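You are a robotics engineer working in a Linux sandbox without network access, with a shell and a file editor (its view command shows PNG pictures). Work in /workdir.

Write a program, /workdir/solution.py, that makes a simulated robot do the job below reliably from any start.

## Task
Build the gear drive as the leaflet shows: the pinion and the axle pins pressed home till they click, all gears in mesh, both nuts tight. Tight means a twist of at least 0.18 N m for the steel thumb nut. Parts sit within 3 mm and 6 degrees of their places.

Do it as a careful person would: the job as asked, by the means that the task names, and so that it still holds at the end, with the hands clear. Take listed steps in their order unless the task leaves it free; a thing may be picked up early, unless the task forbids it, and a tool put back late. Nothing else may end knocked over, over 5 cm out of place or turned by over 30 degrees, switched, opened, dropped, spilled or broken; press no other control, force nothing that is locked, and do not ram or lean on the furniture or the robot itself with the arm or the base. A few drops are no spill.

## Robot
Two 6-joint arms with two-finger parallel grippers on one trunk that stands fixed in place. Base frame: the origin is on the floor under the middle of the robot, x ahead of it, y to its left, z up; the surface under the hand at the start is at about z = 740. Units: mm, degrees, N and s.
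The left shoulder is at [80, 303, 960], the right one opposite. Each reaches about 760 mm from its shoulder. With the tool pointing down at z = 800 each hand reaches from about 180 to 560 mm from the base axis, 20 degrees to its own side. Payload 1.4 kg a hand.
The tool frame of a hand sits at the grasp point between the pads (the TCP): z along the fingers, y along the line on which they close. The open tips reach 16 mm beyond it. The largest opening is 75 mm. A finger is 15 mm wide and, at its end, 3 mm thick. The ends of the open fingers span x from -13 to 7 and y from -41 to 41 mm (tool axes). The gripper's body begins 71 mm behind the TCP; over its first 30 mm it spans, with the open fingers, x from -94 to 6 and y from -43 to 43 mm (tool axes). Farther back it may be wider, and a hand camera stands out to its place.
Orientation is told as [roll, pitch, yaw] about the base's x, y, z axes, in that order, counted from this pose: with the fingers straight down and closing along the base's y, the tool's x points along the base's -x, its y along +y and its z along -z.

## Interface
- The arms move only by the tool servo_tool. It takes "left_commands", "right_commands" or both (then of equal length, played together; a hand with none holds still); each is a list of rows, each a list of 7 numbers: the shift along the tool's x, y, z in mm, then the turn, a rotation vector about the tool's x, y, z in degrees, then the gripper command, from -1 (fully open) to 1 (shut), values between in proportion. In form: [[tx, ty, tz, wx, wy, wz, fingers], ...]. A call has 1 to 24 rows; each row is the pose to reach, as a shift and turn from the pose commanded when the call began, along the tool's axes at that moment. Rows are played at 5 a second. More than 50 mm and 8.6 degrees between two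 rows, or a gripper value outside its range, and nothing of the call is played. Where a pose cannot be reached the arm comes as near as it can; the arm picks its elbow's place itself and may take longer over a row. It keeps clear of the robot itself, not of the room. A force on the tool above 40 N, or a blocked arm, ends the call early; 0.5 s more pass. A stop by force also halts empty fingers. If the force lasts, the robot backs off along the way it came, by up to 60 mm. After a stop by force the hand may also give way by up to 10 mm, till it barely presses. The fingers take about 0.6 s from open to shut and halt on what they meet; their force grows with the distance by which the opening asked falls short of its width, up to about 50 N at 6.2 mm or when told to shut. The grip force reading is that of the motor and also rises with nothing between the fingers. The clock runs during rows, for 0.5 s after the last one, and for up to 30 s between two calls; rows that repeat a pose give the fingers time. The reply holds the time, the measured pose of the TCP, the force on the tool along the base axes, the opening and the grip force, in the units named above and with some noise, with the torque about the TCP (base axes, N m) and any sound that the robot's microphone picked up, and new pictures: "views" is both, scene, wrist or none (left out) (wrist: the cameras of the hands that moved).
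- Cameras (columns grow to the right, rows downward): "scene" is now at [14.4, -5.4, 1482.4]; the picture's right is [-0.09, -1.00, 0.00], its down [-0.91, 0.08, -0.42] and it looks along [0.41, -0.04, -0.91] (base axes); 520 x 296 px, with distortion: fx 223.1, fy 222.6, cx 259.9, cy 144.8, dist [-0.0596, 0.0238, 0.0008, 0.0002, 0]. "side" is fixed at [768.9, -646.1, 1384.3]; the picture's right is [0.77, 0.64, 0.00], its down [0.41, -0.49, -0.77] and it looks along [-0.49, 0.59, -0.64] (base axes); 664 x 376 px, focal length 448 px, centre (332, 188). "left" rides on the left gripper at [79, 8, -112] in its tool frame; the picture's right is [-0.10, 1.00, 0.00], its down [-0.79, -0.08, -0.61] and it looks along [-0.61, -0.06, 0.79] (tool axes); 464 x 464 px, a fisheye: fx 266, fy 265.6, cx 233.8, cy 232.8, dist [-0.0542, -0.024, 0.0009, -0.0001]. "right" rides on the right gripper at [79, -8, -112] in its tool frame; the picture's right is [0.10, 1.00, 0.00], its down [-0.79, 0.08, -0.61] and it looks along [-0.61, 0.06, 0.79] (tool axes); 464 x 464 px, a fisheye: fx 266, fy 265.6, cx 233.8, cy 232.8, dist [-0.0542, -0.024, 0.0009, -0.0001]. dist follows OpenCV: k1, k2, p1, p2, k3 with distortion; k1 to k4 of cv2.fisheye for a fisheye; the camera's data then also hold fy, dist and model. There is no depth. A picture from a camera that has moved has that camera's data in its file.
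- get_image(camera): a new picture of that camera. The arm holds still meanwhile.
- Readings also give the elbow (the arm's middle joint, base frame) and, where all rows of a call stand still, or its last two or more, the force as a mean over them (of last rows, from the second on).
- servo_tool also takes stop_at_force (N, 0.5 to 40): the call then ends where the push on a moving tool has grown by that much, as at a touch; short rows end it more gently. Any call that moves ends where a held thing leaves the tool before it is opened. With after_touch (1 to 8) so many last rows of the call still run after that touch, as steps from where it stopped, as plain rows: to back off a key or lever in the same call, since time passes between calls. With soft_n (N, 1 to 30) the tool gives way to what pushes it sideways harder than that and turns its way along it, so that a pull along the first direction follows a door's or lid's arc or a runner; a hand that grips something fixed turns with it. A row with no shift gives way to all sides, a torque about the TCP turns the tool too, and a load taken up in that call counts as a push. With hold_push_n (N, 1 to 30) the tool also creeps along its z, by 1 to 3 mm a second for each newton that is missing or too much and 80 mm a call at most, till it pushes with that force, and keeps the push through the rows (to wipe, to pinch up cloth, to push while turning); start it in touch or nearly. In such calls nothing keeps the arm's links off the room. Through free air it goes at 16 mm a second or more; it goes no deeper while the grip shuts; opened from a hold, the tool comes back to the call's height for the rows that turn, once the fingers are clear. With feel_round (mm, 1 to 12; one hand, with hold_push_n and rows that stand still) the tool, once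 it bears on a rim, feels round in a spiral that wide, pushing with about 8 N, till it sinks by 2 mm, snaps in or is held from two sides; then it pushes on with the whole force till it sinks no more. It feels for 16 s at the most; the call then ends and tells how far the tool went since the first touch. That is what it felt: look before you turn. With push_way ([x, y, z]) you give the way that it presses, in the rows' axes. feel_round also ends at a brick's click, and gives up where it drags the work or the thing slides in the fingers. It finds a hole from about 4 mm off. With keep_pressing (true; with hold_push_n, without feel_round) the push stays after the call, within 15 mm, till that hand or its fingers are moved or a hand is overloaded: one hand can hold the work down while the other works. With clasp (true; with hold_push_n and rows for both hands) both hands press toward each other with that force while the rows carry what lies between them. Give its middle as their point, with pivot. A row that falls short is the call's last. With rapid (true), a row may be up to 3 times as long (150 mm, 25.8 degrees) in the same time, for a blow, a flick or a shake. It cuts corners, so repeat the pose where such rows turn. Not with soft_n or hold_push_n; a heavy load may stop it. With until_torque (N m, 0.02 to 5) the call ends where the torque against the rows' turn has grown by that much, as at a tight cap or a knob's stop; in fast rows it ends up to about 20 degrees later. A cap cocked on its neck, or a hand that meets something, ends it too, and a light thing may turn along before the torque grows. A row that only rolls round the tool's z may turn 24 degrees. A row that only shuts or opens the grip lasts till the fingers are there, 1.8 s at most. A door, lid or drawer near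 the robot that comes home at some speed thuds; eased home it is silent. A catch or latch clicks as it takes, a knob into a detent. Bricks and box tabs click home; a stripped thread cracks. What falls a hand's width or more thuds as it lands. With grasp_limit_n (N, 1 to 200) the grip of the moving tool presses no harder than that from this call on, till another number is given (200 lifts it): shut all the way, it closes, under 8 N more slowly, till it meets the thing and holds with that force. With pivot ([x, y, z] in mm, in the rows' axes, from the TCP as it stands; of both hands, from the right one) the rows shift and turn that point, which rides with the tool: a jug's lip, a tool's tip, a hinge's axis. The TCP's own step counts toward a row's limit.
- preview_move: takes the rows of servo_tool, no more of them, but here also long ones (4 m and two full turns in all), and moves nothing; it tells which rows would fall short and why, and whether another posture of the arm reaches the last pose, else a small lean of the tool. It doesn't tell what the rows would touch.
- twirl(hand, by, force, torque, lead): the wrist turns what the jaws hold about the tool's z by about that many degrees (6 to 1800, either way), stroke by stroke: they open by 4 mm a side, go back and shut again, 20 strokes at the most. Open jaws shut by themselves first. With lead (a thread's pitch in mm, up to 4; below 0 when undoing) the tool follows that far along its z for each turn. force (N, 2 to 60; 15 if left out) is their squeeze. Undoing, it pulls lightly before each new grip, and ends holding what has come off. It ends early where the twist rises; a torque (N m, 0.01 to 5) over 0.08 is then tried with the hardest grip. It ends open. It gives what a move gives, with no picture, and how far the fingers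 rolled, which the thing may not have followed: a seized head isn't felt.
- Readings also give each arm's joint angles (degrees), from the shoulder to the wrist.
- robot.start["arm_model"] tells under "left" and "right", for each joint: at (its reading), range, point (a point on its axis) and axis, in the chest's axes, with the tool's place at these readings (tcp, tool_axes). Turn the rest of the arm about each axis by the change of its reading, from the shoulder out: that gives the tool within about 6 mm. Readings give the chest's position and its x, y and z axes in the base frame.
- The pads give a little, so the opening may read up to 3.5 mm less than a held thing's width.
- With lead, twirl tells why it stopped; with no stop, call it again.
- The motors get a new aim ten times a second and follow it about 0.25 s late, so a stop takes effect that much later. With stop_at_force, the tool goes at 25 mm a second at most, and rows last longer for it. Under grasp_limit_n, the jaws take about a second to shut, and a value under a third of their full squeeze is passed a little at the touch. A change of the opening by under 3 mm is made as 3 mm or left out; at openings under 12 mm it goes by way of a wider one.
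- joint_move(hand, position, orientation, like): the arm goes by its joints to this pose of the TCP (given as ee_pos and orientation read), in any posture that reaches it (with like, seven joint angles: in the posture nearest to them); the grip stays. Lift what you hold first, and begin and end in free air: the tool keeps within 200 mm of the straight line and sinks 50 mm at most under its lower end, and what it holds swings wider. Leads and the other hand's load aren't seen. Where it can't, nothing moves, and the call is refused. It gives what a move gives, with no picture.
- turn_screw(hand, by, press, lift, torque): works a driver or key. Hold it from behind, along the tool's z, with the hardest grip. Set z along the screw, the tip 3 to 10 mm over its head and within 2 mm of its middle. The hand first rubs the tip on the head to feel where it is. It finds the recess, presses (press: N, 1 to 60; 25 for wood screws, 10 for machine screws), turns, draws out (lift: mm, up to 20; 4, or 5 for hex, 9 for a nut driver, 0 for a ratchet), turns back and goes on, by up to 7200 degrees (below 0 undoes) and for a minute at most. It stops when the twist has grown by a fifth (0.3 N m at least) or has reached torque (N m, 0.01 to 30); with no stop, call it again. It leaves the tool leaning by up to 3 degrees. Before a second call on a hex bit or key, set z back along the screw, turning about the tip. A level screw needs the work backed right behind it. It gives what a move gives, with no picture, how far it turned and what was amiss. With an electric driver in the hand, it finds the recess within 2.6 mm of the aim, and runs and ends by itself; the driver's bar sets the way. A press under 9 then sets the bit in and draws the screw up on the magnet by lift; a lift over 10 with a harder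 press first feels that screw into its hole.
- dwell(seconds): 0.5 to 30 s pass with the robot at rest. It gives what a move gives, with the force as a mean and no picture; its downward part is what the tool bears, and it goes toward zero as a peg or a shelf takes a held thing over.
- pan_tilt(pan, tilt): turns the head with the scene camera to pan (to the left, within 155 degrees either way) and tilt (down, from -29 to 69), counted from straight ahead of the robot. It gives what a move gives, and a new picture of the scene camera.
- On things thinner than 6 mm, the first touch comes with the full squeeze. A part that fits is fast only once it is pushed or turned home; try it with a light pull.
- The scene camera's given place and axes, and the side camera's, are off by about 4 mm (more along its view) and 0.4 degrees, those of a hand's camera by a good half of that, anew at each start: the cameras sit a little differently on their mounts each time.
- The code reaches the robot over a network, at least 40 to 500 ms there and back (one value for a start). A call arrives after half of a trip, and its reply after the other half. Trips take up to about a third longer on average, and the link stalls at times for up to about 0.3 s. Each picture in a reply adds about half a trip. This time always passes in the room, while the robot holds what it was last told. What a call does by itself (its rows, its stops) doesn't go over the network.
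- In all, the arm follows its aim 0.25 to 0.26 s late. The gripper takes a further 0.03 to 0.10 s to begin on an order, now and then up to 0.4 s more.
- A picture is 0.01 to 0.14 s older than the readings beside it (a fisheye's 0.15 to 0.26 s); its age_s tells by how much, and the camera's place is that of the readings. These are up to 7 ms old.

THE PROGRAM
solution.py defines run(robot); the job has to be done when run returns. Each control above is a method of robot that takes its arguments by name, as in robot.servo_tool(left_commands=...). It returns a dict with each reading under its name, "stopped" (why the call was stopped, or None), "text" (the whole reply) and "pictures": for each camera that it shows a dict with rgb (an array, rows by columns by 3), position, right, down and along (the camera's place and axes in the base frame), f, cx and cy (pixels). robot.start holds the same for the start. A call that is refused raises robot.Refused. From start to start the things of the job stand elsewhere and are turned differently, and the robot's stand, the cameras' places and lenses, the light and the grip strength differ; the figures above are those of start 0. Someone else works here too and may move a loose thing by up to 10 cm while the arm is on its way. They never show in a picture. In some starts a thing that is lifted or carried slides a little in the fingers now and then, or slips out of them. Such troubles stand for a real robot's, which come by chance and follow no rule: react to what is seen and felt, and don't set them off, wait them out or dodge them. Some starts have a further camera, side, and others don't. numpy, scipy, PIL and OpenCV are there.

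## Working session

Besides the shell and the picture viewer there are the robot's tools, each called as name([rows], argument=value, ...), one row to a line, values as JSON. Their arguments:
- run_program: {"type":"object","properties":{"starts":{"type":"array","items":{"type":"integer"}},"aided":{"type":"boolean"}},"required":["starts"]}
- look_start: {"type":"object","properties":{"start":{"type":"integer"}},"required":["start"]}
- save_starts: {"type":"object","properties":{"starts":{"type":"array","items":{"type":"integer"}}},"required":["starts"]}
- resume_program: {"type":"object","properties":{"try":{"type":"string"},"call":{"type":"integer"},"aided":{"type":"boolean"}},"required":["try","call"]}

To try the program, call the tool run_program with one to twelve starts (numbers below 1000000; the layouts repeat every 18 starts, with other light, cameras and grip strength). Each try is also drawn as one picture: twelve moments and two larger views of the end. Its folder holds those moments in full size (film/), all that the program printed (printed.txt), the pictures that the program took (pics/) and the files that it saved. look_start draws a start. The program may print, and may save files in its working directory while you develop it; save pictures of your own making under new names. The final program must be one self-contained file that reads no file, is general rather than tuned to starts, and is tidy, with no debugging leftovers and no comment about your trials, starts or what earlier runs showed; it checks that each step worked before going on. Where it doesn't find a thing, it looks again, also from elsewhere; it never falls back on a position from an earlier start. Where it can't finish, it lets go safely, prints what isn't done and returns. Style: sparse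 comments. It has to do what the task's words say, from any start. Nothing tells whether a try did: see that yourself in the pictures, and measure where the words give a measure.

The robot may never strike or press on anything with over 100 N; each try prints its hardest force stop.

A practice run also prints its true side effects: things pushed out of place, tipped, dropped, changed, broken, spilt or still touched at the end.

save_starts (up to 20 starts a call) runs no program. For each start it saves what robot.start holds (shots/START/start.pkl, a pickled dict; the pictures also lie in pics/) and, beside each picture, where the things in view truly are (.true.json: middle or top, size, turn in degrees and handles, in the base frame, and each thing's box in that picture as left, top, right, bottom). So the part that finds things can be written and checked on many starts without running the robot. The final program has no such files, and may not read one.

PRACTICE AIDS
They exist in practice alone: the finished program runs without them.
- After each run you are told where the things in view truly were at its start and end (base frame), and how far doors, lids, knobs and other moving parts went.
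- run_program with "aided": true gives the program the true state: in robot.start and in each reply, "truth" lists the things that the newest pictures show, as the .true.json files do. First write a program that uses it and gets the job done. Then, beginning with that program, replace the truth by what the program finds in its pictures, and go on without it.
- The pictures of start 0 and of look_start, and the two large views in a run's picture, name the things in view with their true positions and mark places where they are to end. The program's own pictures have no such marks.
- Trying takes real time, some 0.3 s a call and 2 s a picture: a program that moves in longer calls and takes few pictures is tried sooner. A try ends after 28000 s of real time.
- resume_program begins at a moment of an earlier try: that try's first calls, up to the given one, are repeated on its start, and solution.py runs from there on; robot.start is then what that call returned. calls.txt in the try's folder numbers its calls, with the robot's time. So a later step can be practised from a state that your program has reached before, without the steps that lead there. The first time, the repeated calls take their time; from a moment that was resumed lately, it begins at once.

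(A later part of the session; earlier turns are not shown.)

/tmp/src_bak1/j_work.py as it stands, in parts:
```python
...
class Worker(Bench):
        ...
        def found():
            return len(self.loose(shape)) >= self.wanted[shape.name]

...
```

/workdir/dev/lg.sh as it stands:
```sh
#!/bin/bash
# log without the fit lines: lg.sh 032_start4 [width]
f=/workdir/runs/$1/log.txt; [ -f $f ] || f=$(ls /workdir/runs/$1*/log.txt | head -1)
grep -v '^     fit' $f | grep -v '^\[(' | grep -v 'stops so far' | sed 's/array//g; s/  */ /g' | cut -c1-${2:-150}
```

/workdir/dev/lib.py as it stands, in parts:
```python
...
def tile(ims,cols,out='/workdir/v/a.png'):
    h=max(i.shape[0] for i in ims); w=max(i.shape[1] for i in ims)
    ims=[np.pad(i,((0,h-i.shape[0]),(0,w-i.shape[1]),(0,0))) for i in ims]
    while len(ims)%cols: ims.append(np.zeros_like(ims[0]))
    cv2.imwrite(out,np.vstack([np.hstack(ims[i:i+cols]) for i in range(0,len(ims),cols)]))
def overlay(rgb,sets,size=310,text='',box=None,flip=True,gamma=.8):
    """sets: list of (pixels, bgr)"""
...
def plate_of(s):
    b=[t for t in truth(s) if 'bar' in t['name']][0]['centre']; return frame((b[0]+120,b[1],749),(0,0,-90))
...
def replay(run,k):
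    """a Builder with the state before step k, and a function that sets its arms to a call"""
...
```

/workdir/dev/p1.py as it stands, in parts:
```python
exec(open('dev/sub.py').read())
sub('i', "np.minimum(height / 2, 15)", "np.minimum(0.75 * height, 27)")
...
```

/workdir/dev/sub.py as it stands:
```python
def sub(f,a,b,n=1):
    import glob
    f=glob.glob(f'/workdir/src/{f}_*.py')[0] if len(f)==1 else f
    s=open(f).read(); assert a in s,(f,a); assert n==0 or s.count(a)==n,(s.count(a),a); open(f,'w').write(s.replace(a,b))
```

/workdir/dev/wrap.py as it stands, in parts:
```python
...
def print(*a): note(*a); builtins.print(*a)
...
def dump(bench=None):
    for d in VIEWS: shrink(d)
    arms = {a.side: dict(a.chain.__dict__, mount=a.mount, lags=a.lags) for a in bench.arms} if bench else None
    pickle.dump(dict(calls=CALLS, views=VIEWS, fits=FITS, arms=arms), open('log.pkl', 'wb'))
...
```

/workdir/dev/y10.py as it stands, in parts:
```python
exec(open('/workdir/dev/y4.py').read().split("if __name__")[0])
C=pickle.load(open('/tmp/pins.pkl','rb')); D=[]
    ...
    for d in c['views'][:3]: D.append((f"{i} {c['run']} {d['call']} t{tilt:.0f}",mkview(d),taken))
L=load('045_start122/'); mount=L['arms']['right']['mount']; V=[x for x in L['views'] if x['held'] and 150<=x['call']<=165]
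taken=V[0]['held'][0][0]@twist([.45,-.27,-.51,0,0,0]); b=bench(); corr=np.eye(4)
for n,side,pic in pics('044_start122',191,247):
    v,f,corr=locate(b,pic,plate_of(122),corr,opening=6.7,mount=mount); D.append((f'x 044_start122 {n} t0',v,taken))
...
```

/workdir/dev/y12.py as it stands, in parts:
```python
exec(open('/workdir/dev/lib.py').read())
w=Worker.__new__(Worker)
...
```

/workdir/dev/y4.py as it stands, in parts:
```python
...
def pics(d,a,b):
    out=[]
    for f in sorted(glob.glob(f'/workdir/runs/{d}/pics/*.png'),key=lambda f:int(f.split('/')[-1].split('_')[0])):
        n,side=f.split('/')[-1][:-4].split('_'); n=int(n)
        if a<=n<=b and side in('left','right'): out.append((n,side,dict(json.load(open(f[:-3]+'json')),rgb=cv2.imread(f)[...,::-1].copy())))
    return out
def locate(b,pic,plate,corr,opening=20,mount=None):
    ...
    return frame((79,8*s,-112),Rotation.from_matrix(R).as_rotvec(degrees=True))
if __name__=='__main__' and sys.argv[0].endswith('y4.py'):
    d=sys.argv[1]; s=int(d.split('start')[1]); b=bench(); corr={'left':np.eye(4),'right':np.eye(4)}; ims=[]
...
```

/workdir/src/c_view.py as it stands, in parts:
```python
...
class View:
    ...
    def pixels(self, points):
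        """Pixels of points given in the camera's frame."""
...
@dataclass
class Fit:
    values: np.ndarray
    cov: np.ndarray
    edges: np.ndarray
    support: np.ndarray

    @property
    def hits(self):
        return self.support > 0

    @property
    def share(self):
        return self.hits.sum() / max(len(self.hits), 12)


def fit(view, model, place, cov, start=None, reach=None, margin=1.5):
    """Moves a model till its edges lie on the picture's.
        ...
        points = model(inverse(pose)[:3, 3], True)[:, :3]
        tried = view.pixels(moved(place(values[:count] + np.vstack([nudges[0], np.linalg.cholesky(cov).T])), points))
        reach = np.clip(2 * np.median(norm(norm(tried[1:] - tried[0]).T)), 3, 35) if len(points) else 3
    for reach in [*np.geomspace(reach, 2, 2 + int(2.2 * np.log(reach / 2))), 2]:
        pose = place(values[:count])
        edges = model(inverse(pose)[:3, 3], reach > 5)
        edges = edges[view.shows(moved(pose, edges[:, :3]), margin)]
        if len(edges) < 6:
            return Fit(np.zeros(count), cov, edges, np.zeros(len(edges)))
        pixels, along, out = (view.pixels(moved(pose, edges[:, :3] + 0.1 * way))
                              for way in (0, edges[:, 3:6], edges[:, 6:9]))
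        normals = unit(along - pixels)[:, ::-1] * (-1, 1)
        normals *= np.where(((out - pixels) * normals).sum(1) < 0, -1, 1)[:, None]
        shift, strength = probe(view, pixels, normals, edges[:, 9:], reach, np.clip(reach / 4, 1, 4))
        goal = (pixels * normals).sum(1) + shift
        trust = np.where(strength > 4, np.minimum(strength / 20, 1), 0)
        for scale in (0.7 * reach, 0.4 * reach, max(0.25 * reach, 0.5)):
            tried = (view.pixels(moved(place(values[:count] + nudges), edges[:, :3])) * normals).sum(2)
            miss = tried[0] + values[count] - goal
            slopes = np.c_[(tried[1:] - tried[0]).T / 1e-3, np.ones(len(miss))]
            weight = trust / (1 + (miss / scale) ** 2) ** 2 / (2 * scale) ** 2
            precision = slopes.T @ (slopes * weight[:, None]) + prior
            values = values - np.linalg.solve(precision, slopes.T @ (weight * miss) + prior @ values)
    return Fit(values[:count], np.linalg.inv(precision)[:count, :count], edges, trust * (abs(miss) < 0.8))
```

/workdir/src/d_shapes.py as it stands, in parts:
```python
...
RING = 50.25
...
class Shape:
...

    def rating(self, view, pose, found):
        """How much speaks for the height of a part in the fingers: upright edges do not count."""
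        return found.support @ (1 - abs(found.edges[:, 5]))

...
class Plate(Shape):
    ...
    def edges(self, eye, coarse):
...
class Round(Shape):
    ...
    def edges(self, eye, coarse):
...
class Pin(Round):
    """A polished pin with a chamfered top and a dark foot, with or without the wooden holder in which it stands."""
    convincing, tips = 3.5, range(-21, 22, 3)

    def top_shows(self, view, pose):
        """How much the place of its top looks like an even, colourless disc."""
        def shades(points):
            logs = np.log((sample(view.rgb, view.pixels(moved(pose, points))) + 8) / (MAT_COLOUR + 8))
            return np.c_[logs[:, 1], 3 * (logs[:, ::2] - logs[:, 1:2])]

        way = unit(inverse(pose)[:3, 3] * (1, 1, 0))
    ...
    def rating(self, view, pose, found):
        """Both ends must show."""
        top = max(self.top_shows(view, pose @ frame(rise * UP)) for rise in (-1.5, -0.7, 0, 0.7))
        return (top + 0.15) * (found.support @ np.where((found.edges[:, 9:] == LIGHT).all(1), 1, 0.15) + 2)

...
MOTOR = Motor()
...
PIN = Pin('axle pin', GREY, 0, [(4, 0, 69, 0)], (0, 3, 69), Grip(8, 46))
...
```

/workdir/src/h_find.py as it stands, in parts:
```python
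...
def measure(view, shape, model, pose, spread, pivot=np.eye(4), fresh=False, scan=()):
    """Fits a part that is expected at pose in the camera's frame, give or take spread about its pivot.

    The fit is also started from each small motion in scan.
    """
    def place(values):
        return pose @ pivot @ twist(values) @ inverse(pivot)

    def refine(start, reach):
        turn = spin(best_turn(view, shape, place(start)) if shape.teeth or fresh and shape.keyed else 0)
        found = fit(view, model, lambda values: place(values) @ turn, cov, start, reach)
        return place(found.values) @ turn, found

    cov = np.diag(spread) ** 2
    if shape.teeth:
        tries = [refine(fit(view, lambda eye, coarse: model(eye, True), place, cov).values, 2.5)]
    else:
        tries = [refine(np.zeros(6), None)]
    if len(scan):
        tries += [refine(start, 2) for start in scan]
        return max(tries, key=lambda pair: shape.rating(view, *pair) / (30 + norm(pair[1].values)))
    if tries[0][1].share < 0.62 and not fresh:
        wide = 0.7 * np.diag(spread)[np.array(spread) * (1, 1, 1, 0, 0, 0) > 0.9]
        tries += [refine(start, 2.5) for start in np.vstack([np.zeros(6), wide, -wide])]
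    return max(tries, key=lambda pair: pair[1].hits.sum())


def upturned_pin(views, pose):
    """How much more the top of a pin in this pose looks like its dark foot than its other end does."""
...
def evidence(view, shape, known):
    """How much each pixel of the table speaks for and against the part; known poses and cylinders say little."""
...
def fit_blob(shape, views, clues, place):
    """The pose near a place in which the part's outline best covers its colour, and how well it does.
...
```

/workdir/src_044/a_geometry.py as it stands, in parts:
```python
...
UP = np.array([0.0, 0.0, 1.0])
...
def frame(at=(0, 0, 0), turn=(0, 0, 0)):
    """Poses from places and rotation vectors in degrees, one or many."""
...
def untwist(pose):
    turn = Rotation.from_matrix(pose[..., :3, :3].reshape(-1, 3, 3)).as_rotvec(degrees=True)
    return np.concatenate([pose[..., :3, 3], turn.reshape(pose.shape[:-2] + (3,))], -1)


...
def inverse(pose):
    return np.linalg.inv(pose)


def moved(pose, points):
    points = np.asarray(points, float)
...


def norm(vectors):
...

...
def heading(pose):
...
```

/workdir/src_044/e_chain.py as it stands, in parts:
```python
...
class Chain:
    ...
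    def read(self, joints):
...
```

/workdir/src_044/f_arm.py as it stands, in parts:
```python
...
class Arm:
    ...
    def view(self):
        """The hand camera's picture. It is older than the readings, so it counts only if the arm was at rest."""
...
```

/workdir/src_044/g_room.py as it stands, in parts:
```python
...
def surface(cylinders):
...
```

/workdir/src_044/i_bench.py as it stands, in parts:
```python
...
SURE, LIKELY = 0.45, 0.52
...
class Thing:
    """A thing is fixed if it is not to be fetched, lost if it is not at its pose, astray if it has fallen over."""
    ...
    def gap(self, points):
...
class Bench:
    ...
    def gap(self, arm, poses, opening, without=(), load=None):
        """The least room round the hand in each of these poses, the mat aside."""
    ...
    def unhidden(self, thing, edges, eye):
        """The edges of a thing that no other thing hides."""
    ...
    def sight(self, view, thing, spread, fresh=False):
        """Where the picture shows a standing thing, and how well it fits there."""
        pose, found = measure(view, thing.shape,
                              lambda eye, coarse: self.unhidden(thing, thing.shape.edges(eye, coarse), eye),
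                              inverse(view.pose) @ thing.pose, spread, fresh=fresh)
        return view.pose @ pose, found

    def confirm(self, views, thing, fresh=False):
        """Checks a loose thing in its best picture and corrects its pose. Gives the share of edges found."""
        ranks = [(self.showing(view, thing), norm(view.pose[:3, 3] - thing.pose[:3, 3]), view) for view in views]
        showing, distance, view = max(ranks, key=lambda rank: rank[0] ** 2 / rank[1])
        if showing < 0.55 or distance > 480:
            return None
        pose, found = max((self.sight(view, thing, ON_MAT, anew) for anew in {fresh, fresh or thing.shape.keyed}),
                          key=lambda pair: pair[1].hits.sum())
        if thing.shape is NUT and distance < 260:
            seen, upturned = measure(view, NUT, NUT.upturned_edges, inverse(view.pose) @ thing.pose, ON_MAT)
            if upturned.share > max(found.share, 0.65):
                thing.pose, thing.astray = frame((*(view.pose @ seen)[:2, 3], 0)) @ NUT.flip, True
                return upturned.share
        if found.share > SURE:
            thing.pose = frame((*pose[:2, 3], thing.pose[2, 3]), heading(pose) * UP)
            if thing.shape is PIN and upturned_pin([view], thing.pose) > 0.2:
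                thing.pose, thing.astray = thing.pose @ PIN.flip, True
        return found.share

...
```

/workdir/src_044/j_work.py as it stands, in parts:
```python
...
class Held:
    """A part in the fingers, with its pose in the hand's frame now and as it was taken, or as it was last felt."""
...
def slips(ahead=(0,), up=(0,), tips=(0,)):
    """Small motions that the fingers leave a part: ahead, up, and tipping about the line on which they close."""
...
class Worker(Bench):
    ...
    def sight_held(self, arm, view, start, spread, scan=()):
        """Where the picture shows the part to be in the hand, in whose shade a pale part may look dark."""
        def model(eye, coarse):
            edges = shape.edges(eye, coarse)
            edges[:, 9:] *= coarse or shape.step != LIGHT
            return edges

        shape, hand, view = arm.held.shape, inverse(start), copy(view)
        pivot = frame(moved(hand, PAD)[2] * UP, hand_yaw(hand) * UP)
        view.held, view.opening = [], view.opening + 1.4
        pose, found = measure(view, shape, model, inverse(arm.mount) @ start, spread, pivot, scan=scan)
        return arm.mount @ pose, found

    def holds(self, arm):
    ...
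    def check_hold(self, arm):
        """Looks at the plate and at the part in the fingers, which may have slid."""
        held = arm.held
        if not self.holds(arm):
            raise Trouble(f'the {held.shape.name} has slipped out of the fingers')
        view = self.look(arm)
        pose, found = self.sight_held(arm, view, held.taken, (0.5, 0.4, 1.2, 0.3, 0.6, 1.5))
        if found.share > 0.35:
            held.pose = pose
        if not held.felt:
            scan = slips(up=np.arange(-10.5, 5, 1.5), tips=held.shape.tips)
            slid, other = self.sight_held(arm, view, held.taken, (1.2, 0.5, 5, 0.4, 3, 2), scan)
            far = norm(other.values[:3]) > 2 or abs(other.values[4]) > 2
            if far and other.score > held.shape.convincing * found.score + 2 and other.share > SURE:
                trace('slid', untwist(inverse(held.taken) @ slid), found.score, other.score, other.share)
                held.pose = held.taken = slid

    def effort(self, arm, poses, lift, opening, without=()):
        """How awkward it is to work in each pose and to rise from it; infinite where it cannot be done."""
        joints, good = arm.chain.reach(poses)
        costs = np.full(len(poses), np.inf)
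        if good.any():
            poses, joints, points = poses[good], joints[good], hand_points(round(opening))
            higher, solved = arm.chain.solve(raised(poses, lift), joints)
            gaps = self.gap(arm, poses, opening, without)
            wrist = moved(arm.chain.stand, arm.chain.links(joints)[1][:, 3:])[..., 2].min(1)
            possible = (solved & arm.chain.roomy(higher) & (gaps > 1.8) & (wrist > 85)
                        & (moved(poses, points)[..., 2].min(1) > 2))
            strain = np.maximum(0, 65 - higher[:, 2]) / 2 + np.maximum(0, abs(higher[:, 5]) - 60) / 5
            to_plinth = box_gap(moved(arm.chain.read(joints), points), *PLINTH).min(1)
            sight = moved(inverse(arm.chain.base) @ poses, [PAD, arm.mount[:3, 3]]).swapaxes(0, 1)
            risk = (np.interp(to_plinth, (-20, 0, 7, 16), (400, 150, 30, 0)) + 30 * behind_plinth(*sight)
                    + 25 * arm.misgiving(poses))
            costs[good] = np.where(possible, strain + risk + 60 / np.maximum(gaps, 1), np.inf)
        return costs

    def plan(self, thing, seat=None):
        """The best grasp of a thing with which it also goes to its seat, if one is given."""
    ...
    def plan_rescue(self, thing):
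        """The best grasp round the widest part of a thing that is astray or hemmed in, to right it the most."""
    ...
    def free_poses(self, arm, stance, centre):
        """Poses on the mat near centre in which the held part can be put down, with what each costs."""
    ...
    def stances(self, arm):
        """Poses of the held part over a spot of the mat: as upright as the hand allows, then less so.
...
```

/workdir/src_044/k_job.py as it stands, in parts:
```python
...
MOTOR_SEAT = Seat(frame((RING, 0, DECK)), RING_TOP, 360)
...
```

```bash
cd /workdir && python3 - <<'E'
exec(open('dev/sub.py').read())
sub('c','''class Fit:
    values: np.ndarray
''','''class Fit:
    pose: np.ndarray
    values: np.ndarray
''')
sub('c','return Fit(np.zeros(count), cov, edges, np.zeros(len(edges)))','return Fit(place(nudges[0]), nudges[0], cov, edges, np.zeros(len(edges)))')
sub('c','''    return Fit(values[:count], np.linalg.inv(precision)[:count, :count], edges, trust * (abs(miss) < 0.8))''',
'''    values, cov = values[:count], np.linalg.inv(precision)[:count, :count]
    return Fit(place(values), values, cov, edges, trust * (abs(miss) < 0.8))''')
sub('d','def rating(self, view, pose, found):','def rating(self, view, found):',2)
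sub('d','self.top_shows(view, pose @ frame(rise * UP))','self.top_shows(view, found.pose @ frame(rise * UP))')
sub('d','convincing, tips = 3.5,','convincing, tips = 3,')
sub('h','''        found = fit(view, model, lambda values: place(values) @ turn, cov, start, reach)
        return place(found.values) @ turn, found
''','''        return fit(view, model, lambda values: place(values) @ turn, cov, start, reach)
''')
sub('h','''        return max(tries, key=lambda pair: shape.rating(view, *pair) / (30 + norm(pair[1].values)))
    if tries[0][1].share < 0.62''','''        return max(tries, key=lambda found: shape.rating(view, found) / (30 + norm(found.values)))
    if tries[0].share < 0.62''')
sub('h','return max(tries, key=lambda pair: pair[1].hits.sum())','return max(tries, key=lambda found: found.hits.sum())')
sub('i','''        pose, found = measure(view, thing.shape,
                              lambda eye, coarse: self.unhidden(thing, thing.shape.edges(eye, coarse), eye),
                              inverse(view.pose) @ thing.pose, spread, fresh=fresh)
        return view.pose @ pose, found
''','''        found = measure(view, thing.shape,
                        lambda eye, coarse: self.unhidden(thing, thing.shape.edges(eye, coarse), eye),
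                        inverse(view.pose) @ thing.pose, spread, fresh=fresh)
        return view.pose @ found.pose, found
''')
sub('i','seen, upturned = measure(','upturned = measure(')
sub('i','(view.pose @ seen)[:2, 3]','(view.pose @ upturned.pose)[:2, 3]')
sub('j','''        pose, found = measure(view, shape, model, inverse(arm.mount) @ start, spread, pivot, scan=scan)
        return arm.mount @ pose, found
''','''        found = measure(view, shape, model, inverse(arm.mount) @ start, spread, pivot, scan=scan)
        return arm.mount @ found.pose, found
''')
s=open('src/j_work.py').read(); a=s.index('        if not held.felt:\n'); b=s.index('    def effort(')
s=s[:a]+'''        shape = held.shape
        scan = slips(up=(0,) if held.felt else np.arange(-12, 5, 1.5), tips=shape.tips)
        spread = (1.2, 0.5, 0.5 if held.felt else 5, 0.4, max(3, max(shape.tips) / 2), 2)
        slid, other = self.sight_held(arm, view, held.taken, spread, scan)
        far = norm(other.values[:3]) > 2 or abs(other.values[4]) > 2
        if far and other.share > SURE and shape.rating(view, other) > shape.convincing * shape.rating(view, found) + 2:
            trace('slid', untwist(inverse(held.taken) @ slid), shape.rating(view, found), shape.rating(view, other), other.share)
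            held.pose = held.taken = slid

'''+s[b:]
open('src/j_work.py','w').write(s)
E
grep -n "measure(" src/*; cat > dev/y13.py <<'E'
exec(open('/workdir/dev/y4.py').read().split("if __name__")[0])
trace=print
b,at,L=replay('045_start122/',3)
print([(t.shape.name,t.fixed,t.lost) for t in b.things])
mounts={a.side:a.mount for a in b.arms}; corr={'left':np.eye(4),'right':np.eye(4)}
P=pics('044_start122',495,512); V=[]
for n,side,pic in P:
    v,f,c=locate(b,pic,plate_of(122),corr[side],75,mounts[side]); print(n,side,round(f.share,2),f.hits.sum())
    if f.share>.6 and f.hits.sum()>80: corr[side]=c; V.append((n,v))
near=[v for n,v in V if n>=503]
known=[t for t in [b.plate]+b.things if not t.lost and t.shape is not PIN]
solids=[(t.pose,t.shape.cylinders) for t in known]+[(np.eye(4),Plate.fittings)]
cl=[evidence(v,PIN,solids) for v in near]
s,pose=fit_blob(PIN,near,cl,np.array([13,1,16.])); print(s,pose[:3,3],pose[:3,2],moved(pose,34.5*UP),upturned_pin(near,pose),[ (t.shape.name,t.gap(moved(pose,34.5*UP)).round(1)) for t in known if t.gap(moved(pose,34.5*UP))<10])
pickle.dump(pose,open('/tmp/stray.pkl','wb'))
ims=[]
for v,(pro,con) in zip(near,cl):
    px=v.pixels(moved(inverse(v.pose)@pose,surface(PIN.cylinders))); c=px.mean(0)
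    ims+=[overlay(v.rgb,[(px,(0,0,255))],box=(*c,70)),overlay(np.dstack([con,pro,0*pro])*255,[],box=(*c,70))]
tile(ims,4)
t=Thing(PIN,pose,astray=True); b.things.append(t); g=b.plan_rescue(t); print(g.cost,g.yaw,g.tilt,g.grip)
E
python3 dev/y13.py
```

```text
src/h_find.py:98:def measure(view, shape, model, pose, spread, pivot=np.eye(4), fresh=False, scan=()):
src/i_bench.py:131:        found = measure(view, thing.shape,
src/i_bench.py:145:            upturned = measure(view, NUT, NUT.upturned_edges, inverse(view.pose) @ thing.pose, ON_MAT)
src/j_work.py:199:        found = measure(view, shape, model, inverse(arm.mount) @ start, spread, pivot, scan=scan)
[('bridge bar', False, False), ('yellow gear', False, False), ('orange gear', False, False), ('blue gear', False, False), ('yellow spacer', False, False), ('orange spacer', False, False), ('blue spacer', False, False), ('thumb nut', False, np.False_), ('thumb nut', False, np.False_), ('axle pin', False, np.False_), ('axle pin', False, np.False_), ('sleeve', False, False), ('sleeve', False, False), ('wooden ring', True, False), ('wooden ring', True, False), ('rests', True, False), ('pinion', True, False), ('motor', True, False), ('pin holder', True, False), ('axle pin', True, False)]
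495 right 0.85 314
497 right 0.89 334
499 right 0.91 104
501 right 0.94 382
503 right 0.9 357
505 right 0.84 353
508 right 0.87 311
510 right 0.91 361
0.3719952224147455 [  1.39 -28.08  16.72] [ 0.38  0.93 -0.01] [14.46  3.85 16.28] 0.13514292240142786 [('base plate', np.float64(6.4))]
inf 0 0 None
```

View /workdir/v/a.png

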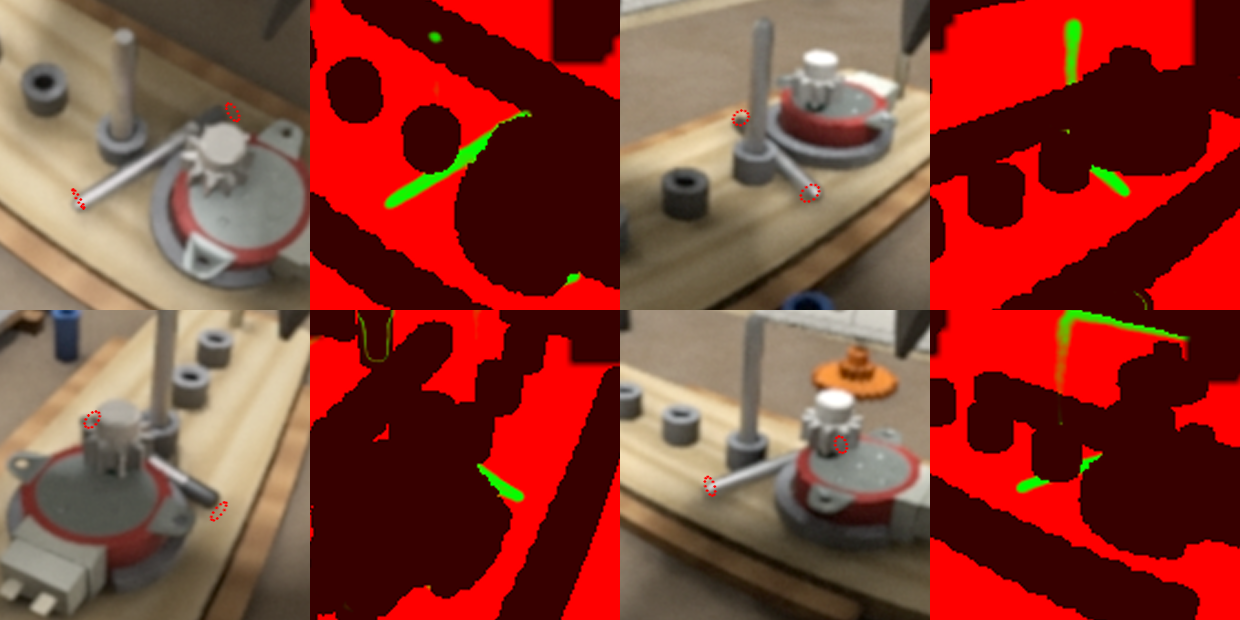

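```bash
cd /workdir && dev/lg.sh 045_start120 | sed -n '/STEP the motor/,/STEP the pinion/p'; cat > dev/y14.py <<'E'
exec(open('/workdir/dev/lib.py').read())
trace=print
b,at,L=replay('045_start120/',0)
for call in (73,96,115):
    d=[d for d in L['views'] if d['call']>=call-2 and d['held']][0]
    arm=at(d['call']); p=d['held'][0][0]; arm.held=Held(MOTOR,MOTOR.grips[1],p,p); b.things=[t for t in b.things if t.shape is not MOTOR]
    t0=time.time(); ch=b.free_poses(arm,next(b.stances(arm)),np.array([RING,-60,0])); print(call,arm.side,len(ch),time.time()-t0)
    t0=time.time(); print([(round(c),p[:2,3].round().astype(int).tolist(),round(heading(p)),round(min(b.plan(Thing(MOTOR,p),MOTOR_SEAT).cost,999))) for c,p in ch[:30]],time.time()-t0)
E
python3 dev/y14.py
```

```text
STEP the motor 157.9 61
 [61] plan False 38.31 right 0 33
 [67] grip 0 [ 0.28 -0.27 -1.14] [-0.06 -0.08 1. ]
 [73] set down 0.0 [175. 99. 0.] 33.13
 [81] plan False 27.98 right 0 25
 [91] grip 0 [ 0.14 -0.54 0.77] [ 0.12 2.56 -0.65]
 [96] set down 0.0 [175. 99. 0.] 25.1
 [102] plan False 27.95 right 0 25
 [110] grip 0 [-0.28 -0.4 -1.64] [-0.04 0.35 0.65]
 [115] set down 0.0 [175. 99. 0.] 25.42
 [121] plan False 28.0 right 0 25
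 [130] grip 0 [-1.27 -2.24 -1.85] [-0.17 -0.27 0.52]
 [135] grip 1 [1.86 0.54 1. ] [-0.04 0.69 0.48]
 [139] stopped in row 8 (right hand): the held thing left the tool; the commanded pose is now the measured one
 [140] TROUBLE the right arm was stopped: stopped in row 8 (right hand): the held thing left the tool; the commanded pose is now the measured one
 [146] plan False 56.73 right 0 16
 [153] grip 0 [-0.57 -0.17 -2.03] [ 0.03 -2.12 0.61]
 [159] set down 0.0 [350. -66. 0.] 16.29
 [165] plan True 29.51 right 180 0
 [174] grip 0 [-1.06 -0.36 -1.23] [-0.4 -0.43 0.69]
 [185] insert 0 [0.04 0.49] -8.56 0.13 [-0.63 -0.27 3.7 ]
 [186] home [ 0.12 0.45 -0.55] 0.16 [-0.06 -0.87 1.6 ] 
 [186] home [ 0.12 0.45 -0.55] 0.16 [-0.06 -0.87 1.6 ] 
 [190] inspect [-0.11 0.35 -0.67] 0.17 0.91
STEP the pinion 458.3 190
73 right 58 0.161865234375
[(20, [175, 99], 90, 999), (22, [210, 99], 90, 999), (23, [70, 132], 90, 999), (23, [210, 99], 150, 999), (24, [245, 99], 90, 999), (24, [210, 99], 60, 999), (26, [140, 132], 60, 999), (26, [280, 99], 120, 999), (26, [245, 99], 150, 999), (26, [280, 99], 30, 999), (26, [35, 132], 90, 999), (27, [245, 99], 60, 999), (27, [280, 99], 90, 999), (27, [350, -66], 30, 999), (27, [350, -66], 60, 999), (27, [350, -66], 90, 999), (27, [350, -66], 120, 999), (28, [105, 132], 60, 999), (28, [175, 99], 30, 999), (28, [315, 99], 120, 999), (28, [210, 99], 30, 46), (29, [315, 99], 90, 999), (29, [280, 132], 120, 999), (29, [350, 66], 60, 999), (29, [350, 66], 120, 999), (30, [350, 66], 90, 999), (30, [105, 132], 150, 999), (31, [140, 132], 150, 999), (31, [350, 99], 90, 999), (31, [350, 99], 120, 999)] 0.9581668376922607
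96 right 50 0.1241910457611084
[(19, [175, 99], 90, 999), (21, [175, 99], 120, 999), (21, [210, 99], 90, 999), (24, [245, 99], 90, 999), (24, [210, 99], 120, 999), (24, [245, 99], 60, 999), (24, [245, 99], 120, 999), (26, [210, 99], 60, 999), (26, [175, 99], 150, 999), (26, [280, 99], 90, 999), (26, [280, 99], 120, 999), (27, [350, -66], 30, 999), (27, [350, -66], 60, 999), (27, [350, -66], 90, 999), (27, [350, -66], 120, 999), (28, [210, 99], 150, 999), (28, [280, 99], 60, 999), (28, [315, 99], 90, 999), (29, [350, 66], 60, 999), (29, [350, 66], 90, 999), (29, [350, 66], 120, 999), (30, [315, 99], 60, 999), (30, [245, 99], 150, 999), (30, [350, -66], 150, 29), (31, [315, 99], 120, 999), (31, [280, 99], 30, 999), (31, [350, 99], 90, 999), (31, [350, 66], 30, 999), (32, [175, 99], 30, 999), (32, [350, -66], 0, 47)] 1.002680778503418
115 right 51 0.12122559547424316
[(19, [175, 99], 90, 999), (21, [175, 99], 120, 999), (21, [210, 99], 90, 999), (23, [210, 99], 120, 999), (23, [245, 99], 90, 999), (24, [245, 99], 60, 999), (24, [245, 99], 120, 999), (25, [175, 99], 150, 999), (26, [210, 99], 60, 999), (26, [280, 99], 90, 999), (26, [280, 99], 120, 999), (27, [210, 99], 150, 999), (27, [350, -66], 30, 999), (27, [350, -66], 60, 999), (27, [350, -66], 90, 999), (27, [350, -66], 120, 999), (28, [280, 99], 60, 999), (28, [315, 99], 90, 999), (29, [315, 99], 60, 999), (29, [350, 66], 60, 999), (29, [350, 66], 90, 999), (29, [350, 66], 120, 999), (30, [245, 99], 150, 999), (30, [315, 99], 120, 999), (31, [350, -66], 150, 29), (31, [350, 99], 90, 999), (31, [350, 66], 30, 999), (31, [175, 132], 90, 999), (31, [280, 99], 30, 999), (32, [105, 132], 120, 999)] 0.9604310989379883
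```

```bash
cd /workdir; ls; ls src dev; wc -l src/*; cat dev/final.sh dev/build.sh dev/sub.py
```

```text
dev
pics
runs
shots
solution.py
src
src_037
src_042
src_044
start0
v
dev:
build.sh
c1.py
c2.py
c3.py
c4.py
c5.py
cal.pkl
cal3.pkl
cl.py
core0.py
d1.py
e1.py
e2.py
e3.py
e4.py
e5.py
e6.py
err0.pkl
explore_base.py
final.sh
geo0.py
ins.py
kin0.py
ld.py
lg.sh
lib.py
n1.py
n2.py
n3.py
p1.py
pl2.py
pl3.py
plans.py
res.sh
sheet.py
show.py
sl.py
solution_044.py
sub.py
sum.sh
t1.py
t10.py
t11.py
t12.py
t13.py
t14.py
t15.py
t16.py
t17.py
t18.py
t19.py
t2.py
t20.py
t21.py
t22.py
t23.py
t24.py
t25.py
t26.py
t27.py
t28.py
t29.py
t3.py
t30.py
t31.py
t32.py
t33.py
t34.py
t35.py
t36.py
t37.py
t38.py
t39.py
t4.py
t40.py
t41.py
t42.py
t43.py
t44.py
t45.py
t46.py
t47.py
t48.py
t5.py
t6.py
t7.py
t8.py
t9.py
vf.py
vh.py
vo.py
vw.py
wrap.py
x1.py
x10.py
x11.py
x12.py
x13.py
x14.py
x15.py
x16.py
x2.py
x3.py
x4.py
x5.py
x6.py
x7.py
x8.py
x9.py
y1.py
y10.py
y11.py
y12.py
y13.py
y14.py
y2.py
y3.py
y4.py
y5.py
y6.py
y7.py
y8.py
y9.py

src:
a_geometry.py
b_edges.py
c_view.py
d_shapes.py
e_chain.py
f_arm.py
g_room.py
h_find.py
i_bench.py
j_work.py
k_job.py
l_run.py
   125 src/a_geometry.py
    80 src/b_edges.py
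   207 src/c_view.py
   278 src/d_shapes.py
   129 src/e_chain.py
   202 src/f_arm.py
    57 src/g_room.py
   218 src/h_find.py
   242 src/i_bench.py
   509 src/j_work.py
   303 src/k_job.py
    17 src/l_run.py
  2367 total
#!/bin/bash
# the program without its trace lines
cd /workdir; cat src/[a-z]_*.py | grep -v '^ *trace(' > solution.py; python3 -c "import ast;ast.parse(open('solution.py').read())"; grep -n "trace\|note(" solution.py
#!/bin/bash
cd /workdir; cat src/[a-z]_*.py > solution.py; for f in "$@"; do cat dev/$f.py >> solution.py; done; python3 -c "import ast;ast.parse(open('solution.py').read())"
def sub(f,a,b,n=1):
    import glob
    f=glob.glob(f'/workdir/src/{f}_*.py')[0] if len(f)==1 else f
    s=open(f).read(); assert a in s,(f,a); assert n==0 or s.count(a)==n,(s.count(a),a); open(f,'w').write(s.replace(a,b))
```

```bash
cd /workdir; cat src/k_*.py src/l_*.py
```

```text
# ---------------------------------------------------------------- the job

BAR_TOP = DECK + SLEEVE.height + BAR.height
PRESSES = (10, 15, 20, 25, 30)
SEARCH = [(0, 0), (0, 0), (1.2, 0), (-1.2, 0), (0, 0), (2.4, 0), (-2.4, 0), (0, 1), (0, -1), (3.6, 0), (-3.6, 0),
          (1.4, 1), (-1.4, -1), (1.4, -1), (-1.4, 1), (4.8, 0), (-4.8, 0)]
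SNUG, TIGHT = 0.1, 0.31
STRIDE = 360 / 52
MOTOR_SEAT = Seat(frame((RING, 0, DECK)), RING_TOP, 360)


def askew(thing):
    return thing.shape.keyed and abs(heading(thing.pose)) > 2.5


class Builder(Worker):
    """The steps of the leaflet."""

    @property
    def clicked(self):
        """Whether there has been a click since the last part was fetched."""
        return any('snap' in arm.heard for arm in self.arms)

    def push_home(self, arm, seat):
        """Lowers the held part and presses it till it clicks or is down; tells whether it is safe to let go."""
        def over():
            trace('home', self.foot(arm)[:3, 3] - seat.pose[:3, 3], lean(self.foot(arm)), arm.force, arm.heard)
            return self.height(arm) - seat.pose[2, 3]

        shape, goal = arm.held.shape, self.hand_at(arm, seat, hand_yaw(arm.pose))
        with suppress(Trouble):
            arm.glide(goal, 4)
            if seat.clicks:
                for force in PRESSES:
                    if not self.clicked:
                        arm.press(goal, force)
            elif over() > 1.2:
                for turn in (0, 4, -4, 8, -8, 0) if shape.teeth else (0, 1.5, -1.5, 0):
                    arm.press(seat.pose @ spin(turn / len(shape.feet)) @ inverse(seat.pose) @ goal, 4)
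                    if over() < 3:
                        break
        return over() < max(2.5, seat.lift - 11) or self.clicked

    def feel_height(self, arm, seat):
        """Corrects the part's pose in the hand while it stands on the mouth.

        The more aslant it is seen, the more a wrong height has also put it off sideways.
        """
        held, above = arm.held, self.height(arm) - seat.mouth
        if abs(above) > 1.8 and len(held.shape.feet) == 1:
            reach = 1 + lean(FINGERS_DOWN @ held.pose) / 5
            tips = held.shape.tips if abs(above) > 3 else (0,)
            scan = slips(ahead=np.linspace(-reach, reach, 2 * int(reach) + 1), tips=tips)
            lower, spread = held.pose @ frame(-above * UP), (reach, 0.4, 0.4, 0.3, max(0.6, max(tips) / 2), 1.5)
            held.pose = held.taken = self.sight_held(arm, arm.view(), lower, spread, scan)[0]
            held.felt = True
            trace('felt', above, untwist(inverse(lower) @ held.pose))

    def insert(self, arm, seat):
        """Brings the held part past the mouth, trying spots round the likeliest one, and pushes it down."""
        yaw = self.bring(arm, seat)
        self.check_hold(arm)
        arm.settle(raised(self.hand_at(arm, seat, yaw), seat.lift + 6), 1.2)
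        self.check_hold(arm)
        for attempt, aside in enumerate(SEARCH):
            goal = frame(moved(spin(yaw), (*aside, 0))) @ self.hand_at(arm, seat, yaw)
            if attempt or norm(arm.miss(goal)[:2]) > 0.6:
                arm.settle(raised(goal, seat.lift + 6), 0.65)
            for depth in (10, 14):
                arm.glide(raised(goal, seat.lift - depth), 1.4)
                if not 1 < seat.mouth - self.height(arm) < seat.depth:
                    break
            self.check_hold(arm)
            trace('insert', attempt, self.foot(arm)[:2, 3] - seat.pose[:2, 3], self.height(arm) - seat.mouth, lean(self.foot(arm)), arm.force)
            sunk = seat.mouth - self.height(arm)
            beside = norm(self.foot(arm)[:2, 3] - seat.pose[:2, 3]) > 6 or sunk > seat.deepest
            if self.clicked or sunk > seat.depth and not beside:
                if self.push_home(arm, seat):
                    return
                arm.rest()
            if not beside:
                self.feel_height(arm, seat)
            arm.glide(raised(arm.pose, max(9, seat.mouth + 7 - self.height(arm))), 3, hold=0)
        raise Trouble(f'the {arm.held.shape.name} does not go in')

    def inspect(self, shape, seat, view=None, heights=(0,)):
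        """The part as pictures show it on its mate, or None. The first picture is searched at these heights."""
        for scatter in (None, 0, 60):
            if scatter is not None:
                view, heights = self.look_at(seat.pose[:2, 3], None, 150, scatter), np.arange(0, seat.lift + 1, 5)
            if view:
                guesses = [Thing(shape, raised(seat.pose, height), True) for height in heights]
                pose, found = max((self.sight(view, guess, (0.8, 0.8, 2.5, 0.3, 0.3, 3)) for guess in guesses),
                                  key=lambda pair: pair[1].share)
                trace('inspect', pose[:3, 3] - seat.pose[:3, 3], heading(pose), found.share)
                if found.share > SURE:
                    return Thing(shape, frame(pose[:3, 3], heading(pose) * UP), True)
        return None

    def thread(self, shape, seat, thing):
        """Gets the part down on its mate, taking hold of it again if it is there as thing; gives the arm."""
        if thing is None:
            for arm in self.arms:
                arm.heard = ''
            arm = self.fetch(shape, seat)
            self.insert(arm, seat)
            return arm
        grasp = self.plan(thing, seat)
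        if grasp.arm is None:
            raise Trouble(f'the {shape.name} cannot be gripped where it is')
        self.pick(grasp)
        self.push_home(grasp.arm, seat)
        return grasp.arm

    def fallen_on(self, shape, seat):
        """The part, if it has slipped out of the fingers onto its mate."""
        for lost in self.things:
            if lost.lost and norm(lost.pose[:2, 3] - seat.pose[:2, 3]) < 12 and (thing := self.inspect(shape, seat)):
                self.things[self.things.index(lost)] = thing
                self.wanted[shape.name] -= 1
                return thing
        return None

    def leave(self, arm, seat):
        """Lets go of the part on its mate; gives it as a thing, as it is seen or else as it was felt.

        What neither shows nor has clicked as it should is lost.
        """
        shape, height = arm.held.shape, max(0, self.height(arm) - seat.pose[2, 3])
        felt = Thing(shape, frame(seat.pose[:3, 3] + height * UP, heading(self.foot(arm)) * UP), True)
        self.release(arm)
        thing = self.inspect(shape, seat, self.look(arm), {0, height} if height > 3 else (0,))
        if thing is None and seat.clicks and not self.clicked:
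            return self.lose(shape, seat.pose)
        thing = thing or felt
        if height < 1.5 and thing.pose[2, 3] < seat.pose[2, 3] + 4:
            thing.pose[2, 3] = seat.pose[2, 3]
        self.things.append(thing)
        return thing

    def place(self, shape, seat, thing=None):
        """Puts a part on its seat and makes sure that it is home; gives it as a thing."""
        presses = 0
        for _ in range(14):
            try:
                arm = self.thread(shape, seat, thing)
            except Trouble as trouble:
                trace('TROUBLE', trouble)
                why = trouble
                for arm in self.arms:
                    arm.mishaps.append(arm.pose)
                self.recover()
                if thing in self.things:
                    self.things.remove(thing)
                    self.lose(shape, seat.pose)
                thing = self.fallen_on(shape, seat)
            else:
                presses += 1
                thing, why = self.leave(arm, seat), Trouble(f'the {shape.name} does not go home')
            down = thing and thing.pose[2, 3] < seat.pose[2, 3] + 2.2 and (presses > 2 or not askew(thing))
            if thing and (self.clicked if seat.clicks else down):
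                thing.pose[2, 3] = seat.pose[2, 3]
                return thing
        raise why

    def sweep(self, nut):
        """The arm, tilt and yaws of the widest easy stroke round a nut."""
        grip, yaws = NUT.grips[0], np.arange(0, 360, STRIDE)
        best = (-np.inf, None, 0, None)
        for arm in self.arms:
            for tilt in TILTS[1:9]:
                hands = frame(nut.pose[:3, 3]) @ grip.hand(yaws, np.full(len(yaws), tilt))
                costs = self.effort(arm, hands, 16, grip.width + 12, [nut])
                for count in range(5, 24, 3):
                    means = np.mean([np.roll(costs, k) for k in range(count)], 0)
                    score = 30 * np.log(count) - means.min() - abs(tilt)
                    if score > best[0]:
                        best = (score, arm, tilt, yaws[means.argmin()] - STRIDE * np.arange(count))
        if best[1] is None:
            raise Trouble('no hand can turn the nut')
        return best[1:]

    def wind(self, arm, nut, idle, fewest):
        """Turns the gripped nut on by small steps while it resists; gives the most twist that was felt beyond idle."""
        centre, start, most = frame(nut.pose[:3, 3]), arm.pose, -np.inf
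        for step in range(1, 13):
            arm.follow([arm.joints_for(centre @ spin(-3.5 * step) @ inverse(centre) @ start)], hold=3)
            torque = arm.torque[2] + np.cross(arm.pose[:3, 3] - nut.pose[:3, 3], arm.force)[2] / 1000
            trace('wind', step, torque, idle, (arm.aim - arm.motors)[5], arm.force, arm.opening)
            most = max(most, torque - idle)
            if most >= TIGHT or most <= SNUG and step >= fewest:
                break
        return most

    def run_down(self, nut):
        """Turns a nut stroke by stroke with a light grip till it resists, then tightens it with the full grip."""
        def check_grip():
            if abs(arm.opening - grip.width + 1) > 3:
                raise Trouble('the fingers are not round the nut')

        arm, tilt, yaws = self.sweep(nut)
        grip, idle, resisted = NUT.grips[0], [0.05], False
        trace('sweep', arm.side, tilt, yaws[0], yaws[-1])
        hands, opening = grip.hand(yaws, np.full(len(yaws), tilt)), grip.width + 12
        drops = (yaws[0] - yaws) / 360 * THREAD_PITCH
        self.use(arm)
        start = frame(nut.pose[:3, 3]) @ hands[0]
        self.travel(arm, arm.chain.reach(raised(start, 16))[0], settle=True, opening=opening)
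        for stroke in range(int(11 * THREAD_PITCH / drops[-1])):
            seen, found = self.sight(self.look(arm), nut, (0.5, 0.5, 2, 0.2, 0.2, 1))
            if found.share > SURE:
                nut.pose[2, 3] = np.clip(0.6 * nut.pose[2, 3] + 0.4 * (seen[2, 3] - 0.8), BAR_TOP, THREAD_TOP)
            poses = frame(nut.pose[:3, 3]) @ hands
            miss = arm.miss(poses[0])
            if not (norm(miss[:2]) < 2.5 and -3 < miss[2] < 2):
                self.straddle(arm, poses[0], 14, 2)
            trace('stroke', stroke, nut.pose[2, 3], seen[2, 3], found.share, arm.miss(poses[0]))
            testing = stroke < 3 or resisted or nut.pose[2, 3] < BAR_TOP + 1.5
            arm.rest(opening=0, hold=3, grasp_limit_n=200 if testing else 20)
            check_grip()
            load = self.wind(arm, nut, np.median(idle), 4 if resisted else 1) if testing else 0
            if load >= TIGHT:
                self.let_go(arm, opening, 25)
                return
            if testing and not resisted and load <= SNUG:
                idle.append(np.median(idle) + load)
            resisted = True
            if load <= SNUG:
                ahead = wrapped(yaws - hand_yaw(arm.pose)) < -2
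                with suppress(Trouble):
                    arm.follow(arm.chain.reach(raised(poses, -1.5 - drops))[0][ahead], hold=1,
                               grasp_limit_n=20, until_torque=0.15)
                    resisted = False
                check_grip()
            done = np.argmin(abs(wrapped(yaws - hand_yaw(arm.pose))))
            trace('turned', yaws[0] - yaws[done], resisted, arm.torque[2], arm.reply['stopped'])
            nut.pose[2, 3] = max(BAR_TOP, nut.pose[2, 3] - drops[done])
            arm.rest(opening=opening, hold=3)
            arm.follow(arm.chain.reach(frame(nut.pose[:3, 3]) @ hands)[0][max(done - 1, 0)::-1])
        raise Trouble('the nut does not get tight')

    def true_motor(self):
        """Turns the motor back if it has been dragged round in its ring; gives that motion."""
        motor = next(thing for thing in self.things if thing.shape is MOTOR and thing.fixed)
        self.things.remove(motor)
        motor = self.inspect(MOTOR, MOTOR_SEAT) or motor
        motor.pose[2, 3] = DECK
        self.things.append(motor)
        turned = self.place(MOTOR, MOTOR_SEAT, motor) if askew(motor) else motor
        return turned.pose @ inverse(motor.pose)

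    def fit_motor(self):
        self.driver = self.place(MOTOR, MOTOR_SEAT)

    def fit_pinion(self):
        shaft = moved(self.driver.pose, (SHAFT, 0, 0))[:2]
        self.driver = self.place(PINION, Seat(frame((*shaft, DECK + 26)), DECK + 35.5, depth=3.5, clicks=True))
        self.driver.pose = self.true_motor() @ self.driver.pose

    def fit_pin(self, k):
        self.place(PIN, Seat(frame((SOCKETS[k], 0, DECK)), SOCKET_TOP, depth=1.8, deepest=9, clicks=True))

    def fit_spacer(self, k):
        self.place(SPACERS[k], Seat(frame((SOCKETS[k], 0, SOCKET_TOP)), DECK + PIN.height))

    def fit_gear(self, k):
        turn = -wrapped(heading(self.driver.pose) - 180, 36) * 10 / 26
        pose = frame((SOCKETS[k], 0, SOCKET_TOP + SPACERS[k].height), turn * UP)
        self.driver = self.place(GEARS[k], Seat(pose, DECK + PIN.height, 360 / 26))
        if GEARS[k] is GEARS[-1]:
            self.true_motor()

    def fit_sleeve(self, k):
        self.place(SLEEVE, Seat(frame((STUDS[k], 0, DECK)), STUD_TOP))

    def fit_bar(self):
        self.place(BAR, Seat(frame((0, 0, BAR_TOP - BAR.height)), STUD_TOP, 360))

    def fit_nut(self, k):
        nut = self.place(NUT, Seat(frame((STUDS[k], 0, THREAD_TOP)), STUD_TOP))
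        nut.pose[:2, 3] = STUDS[k], 0
        for attempt in range(5):
            try:
                self.run_down(nut)
                break
            except Trouble:
                trace('TROUBLE', traceback.format_exc().splitlines()[-1])
                if attempt == 4:
                    raise
                self.recover()
        if nut.pose[2, 3] > BAR_TOP + 3:
            raise Trouble('the nut has jammed above the bar')

    def steps(self):
        return ([('the motor', self.fit_motor), ('the pinion', self.fit_pinion)]
                + [(f'axle pin {k + 1}', partial(self.fit_pin, k)) for k in range(3)]
                + [(f'the {SPACERS[k].name}', partial(self.fit_spacer, k)) for k in range(3)]
                + [(f'the {GEARS[k].name}', partial(self.fit_gear, k)) for k in range(3)]
                + [(f'sleeve {k + 1}', partial(self.fit_sleeve, k)) for k in range(2)]
                + [('the bridge bar', self.fit_bar)]
                + [(f'thumb nut {k + 1}', partial(self.fit_nut, k)) for k in range(2)])


def run(robot):
    builder = Builder(robot)
    steps = builder.steps()
    try:
        builder.prepare()
        while steps:
            _, step = steps[0]
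            step()
            del steps[0]
    except Exception as trouble:
        print(f'Stopped: {trouble}. Not fitted:', ', '.join(name for name, _ in steps))
    try:
        builder.recover()
    except Exception as trouble:
        print(f'The hands are not empty: {trouble}.')
```

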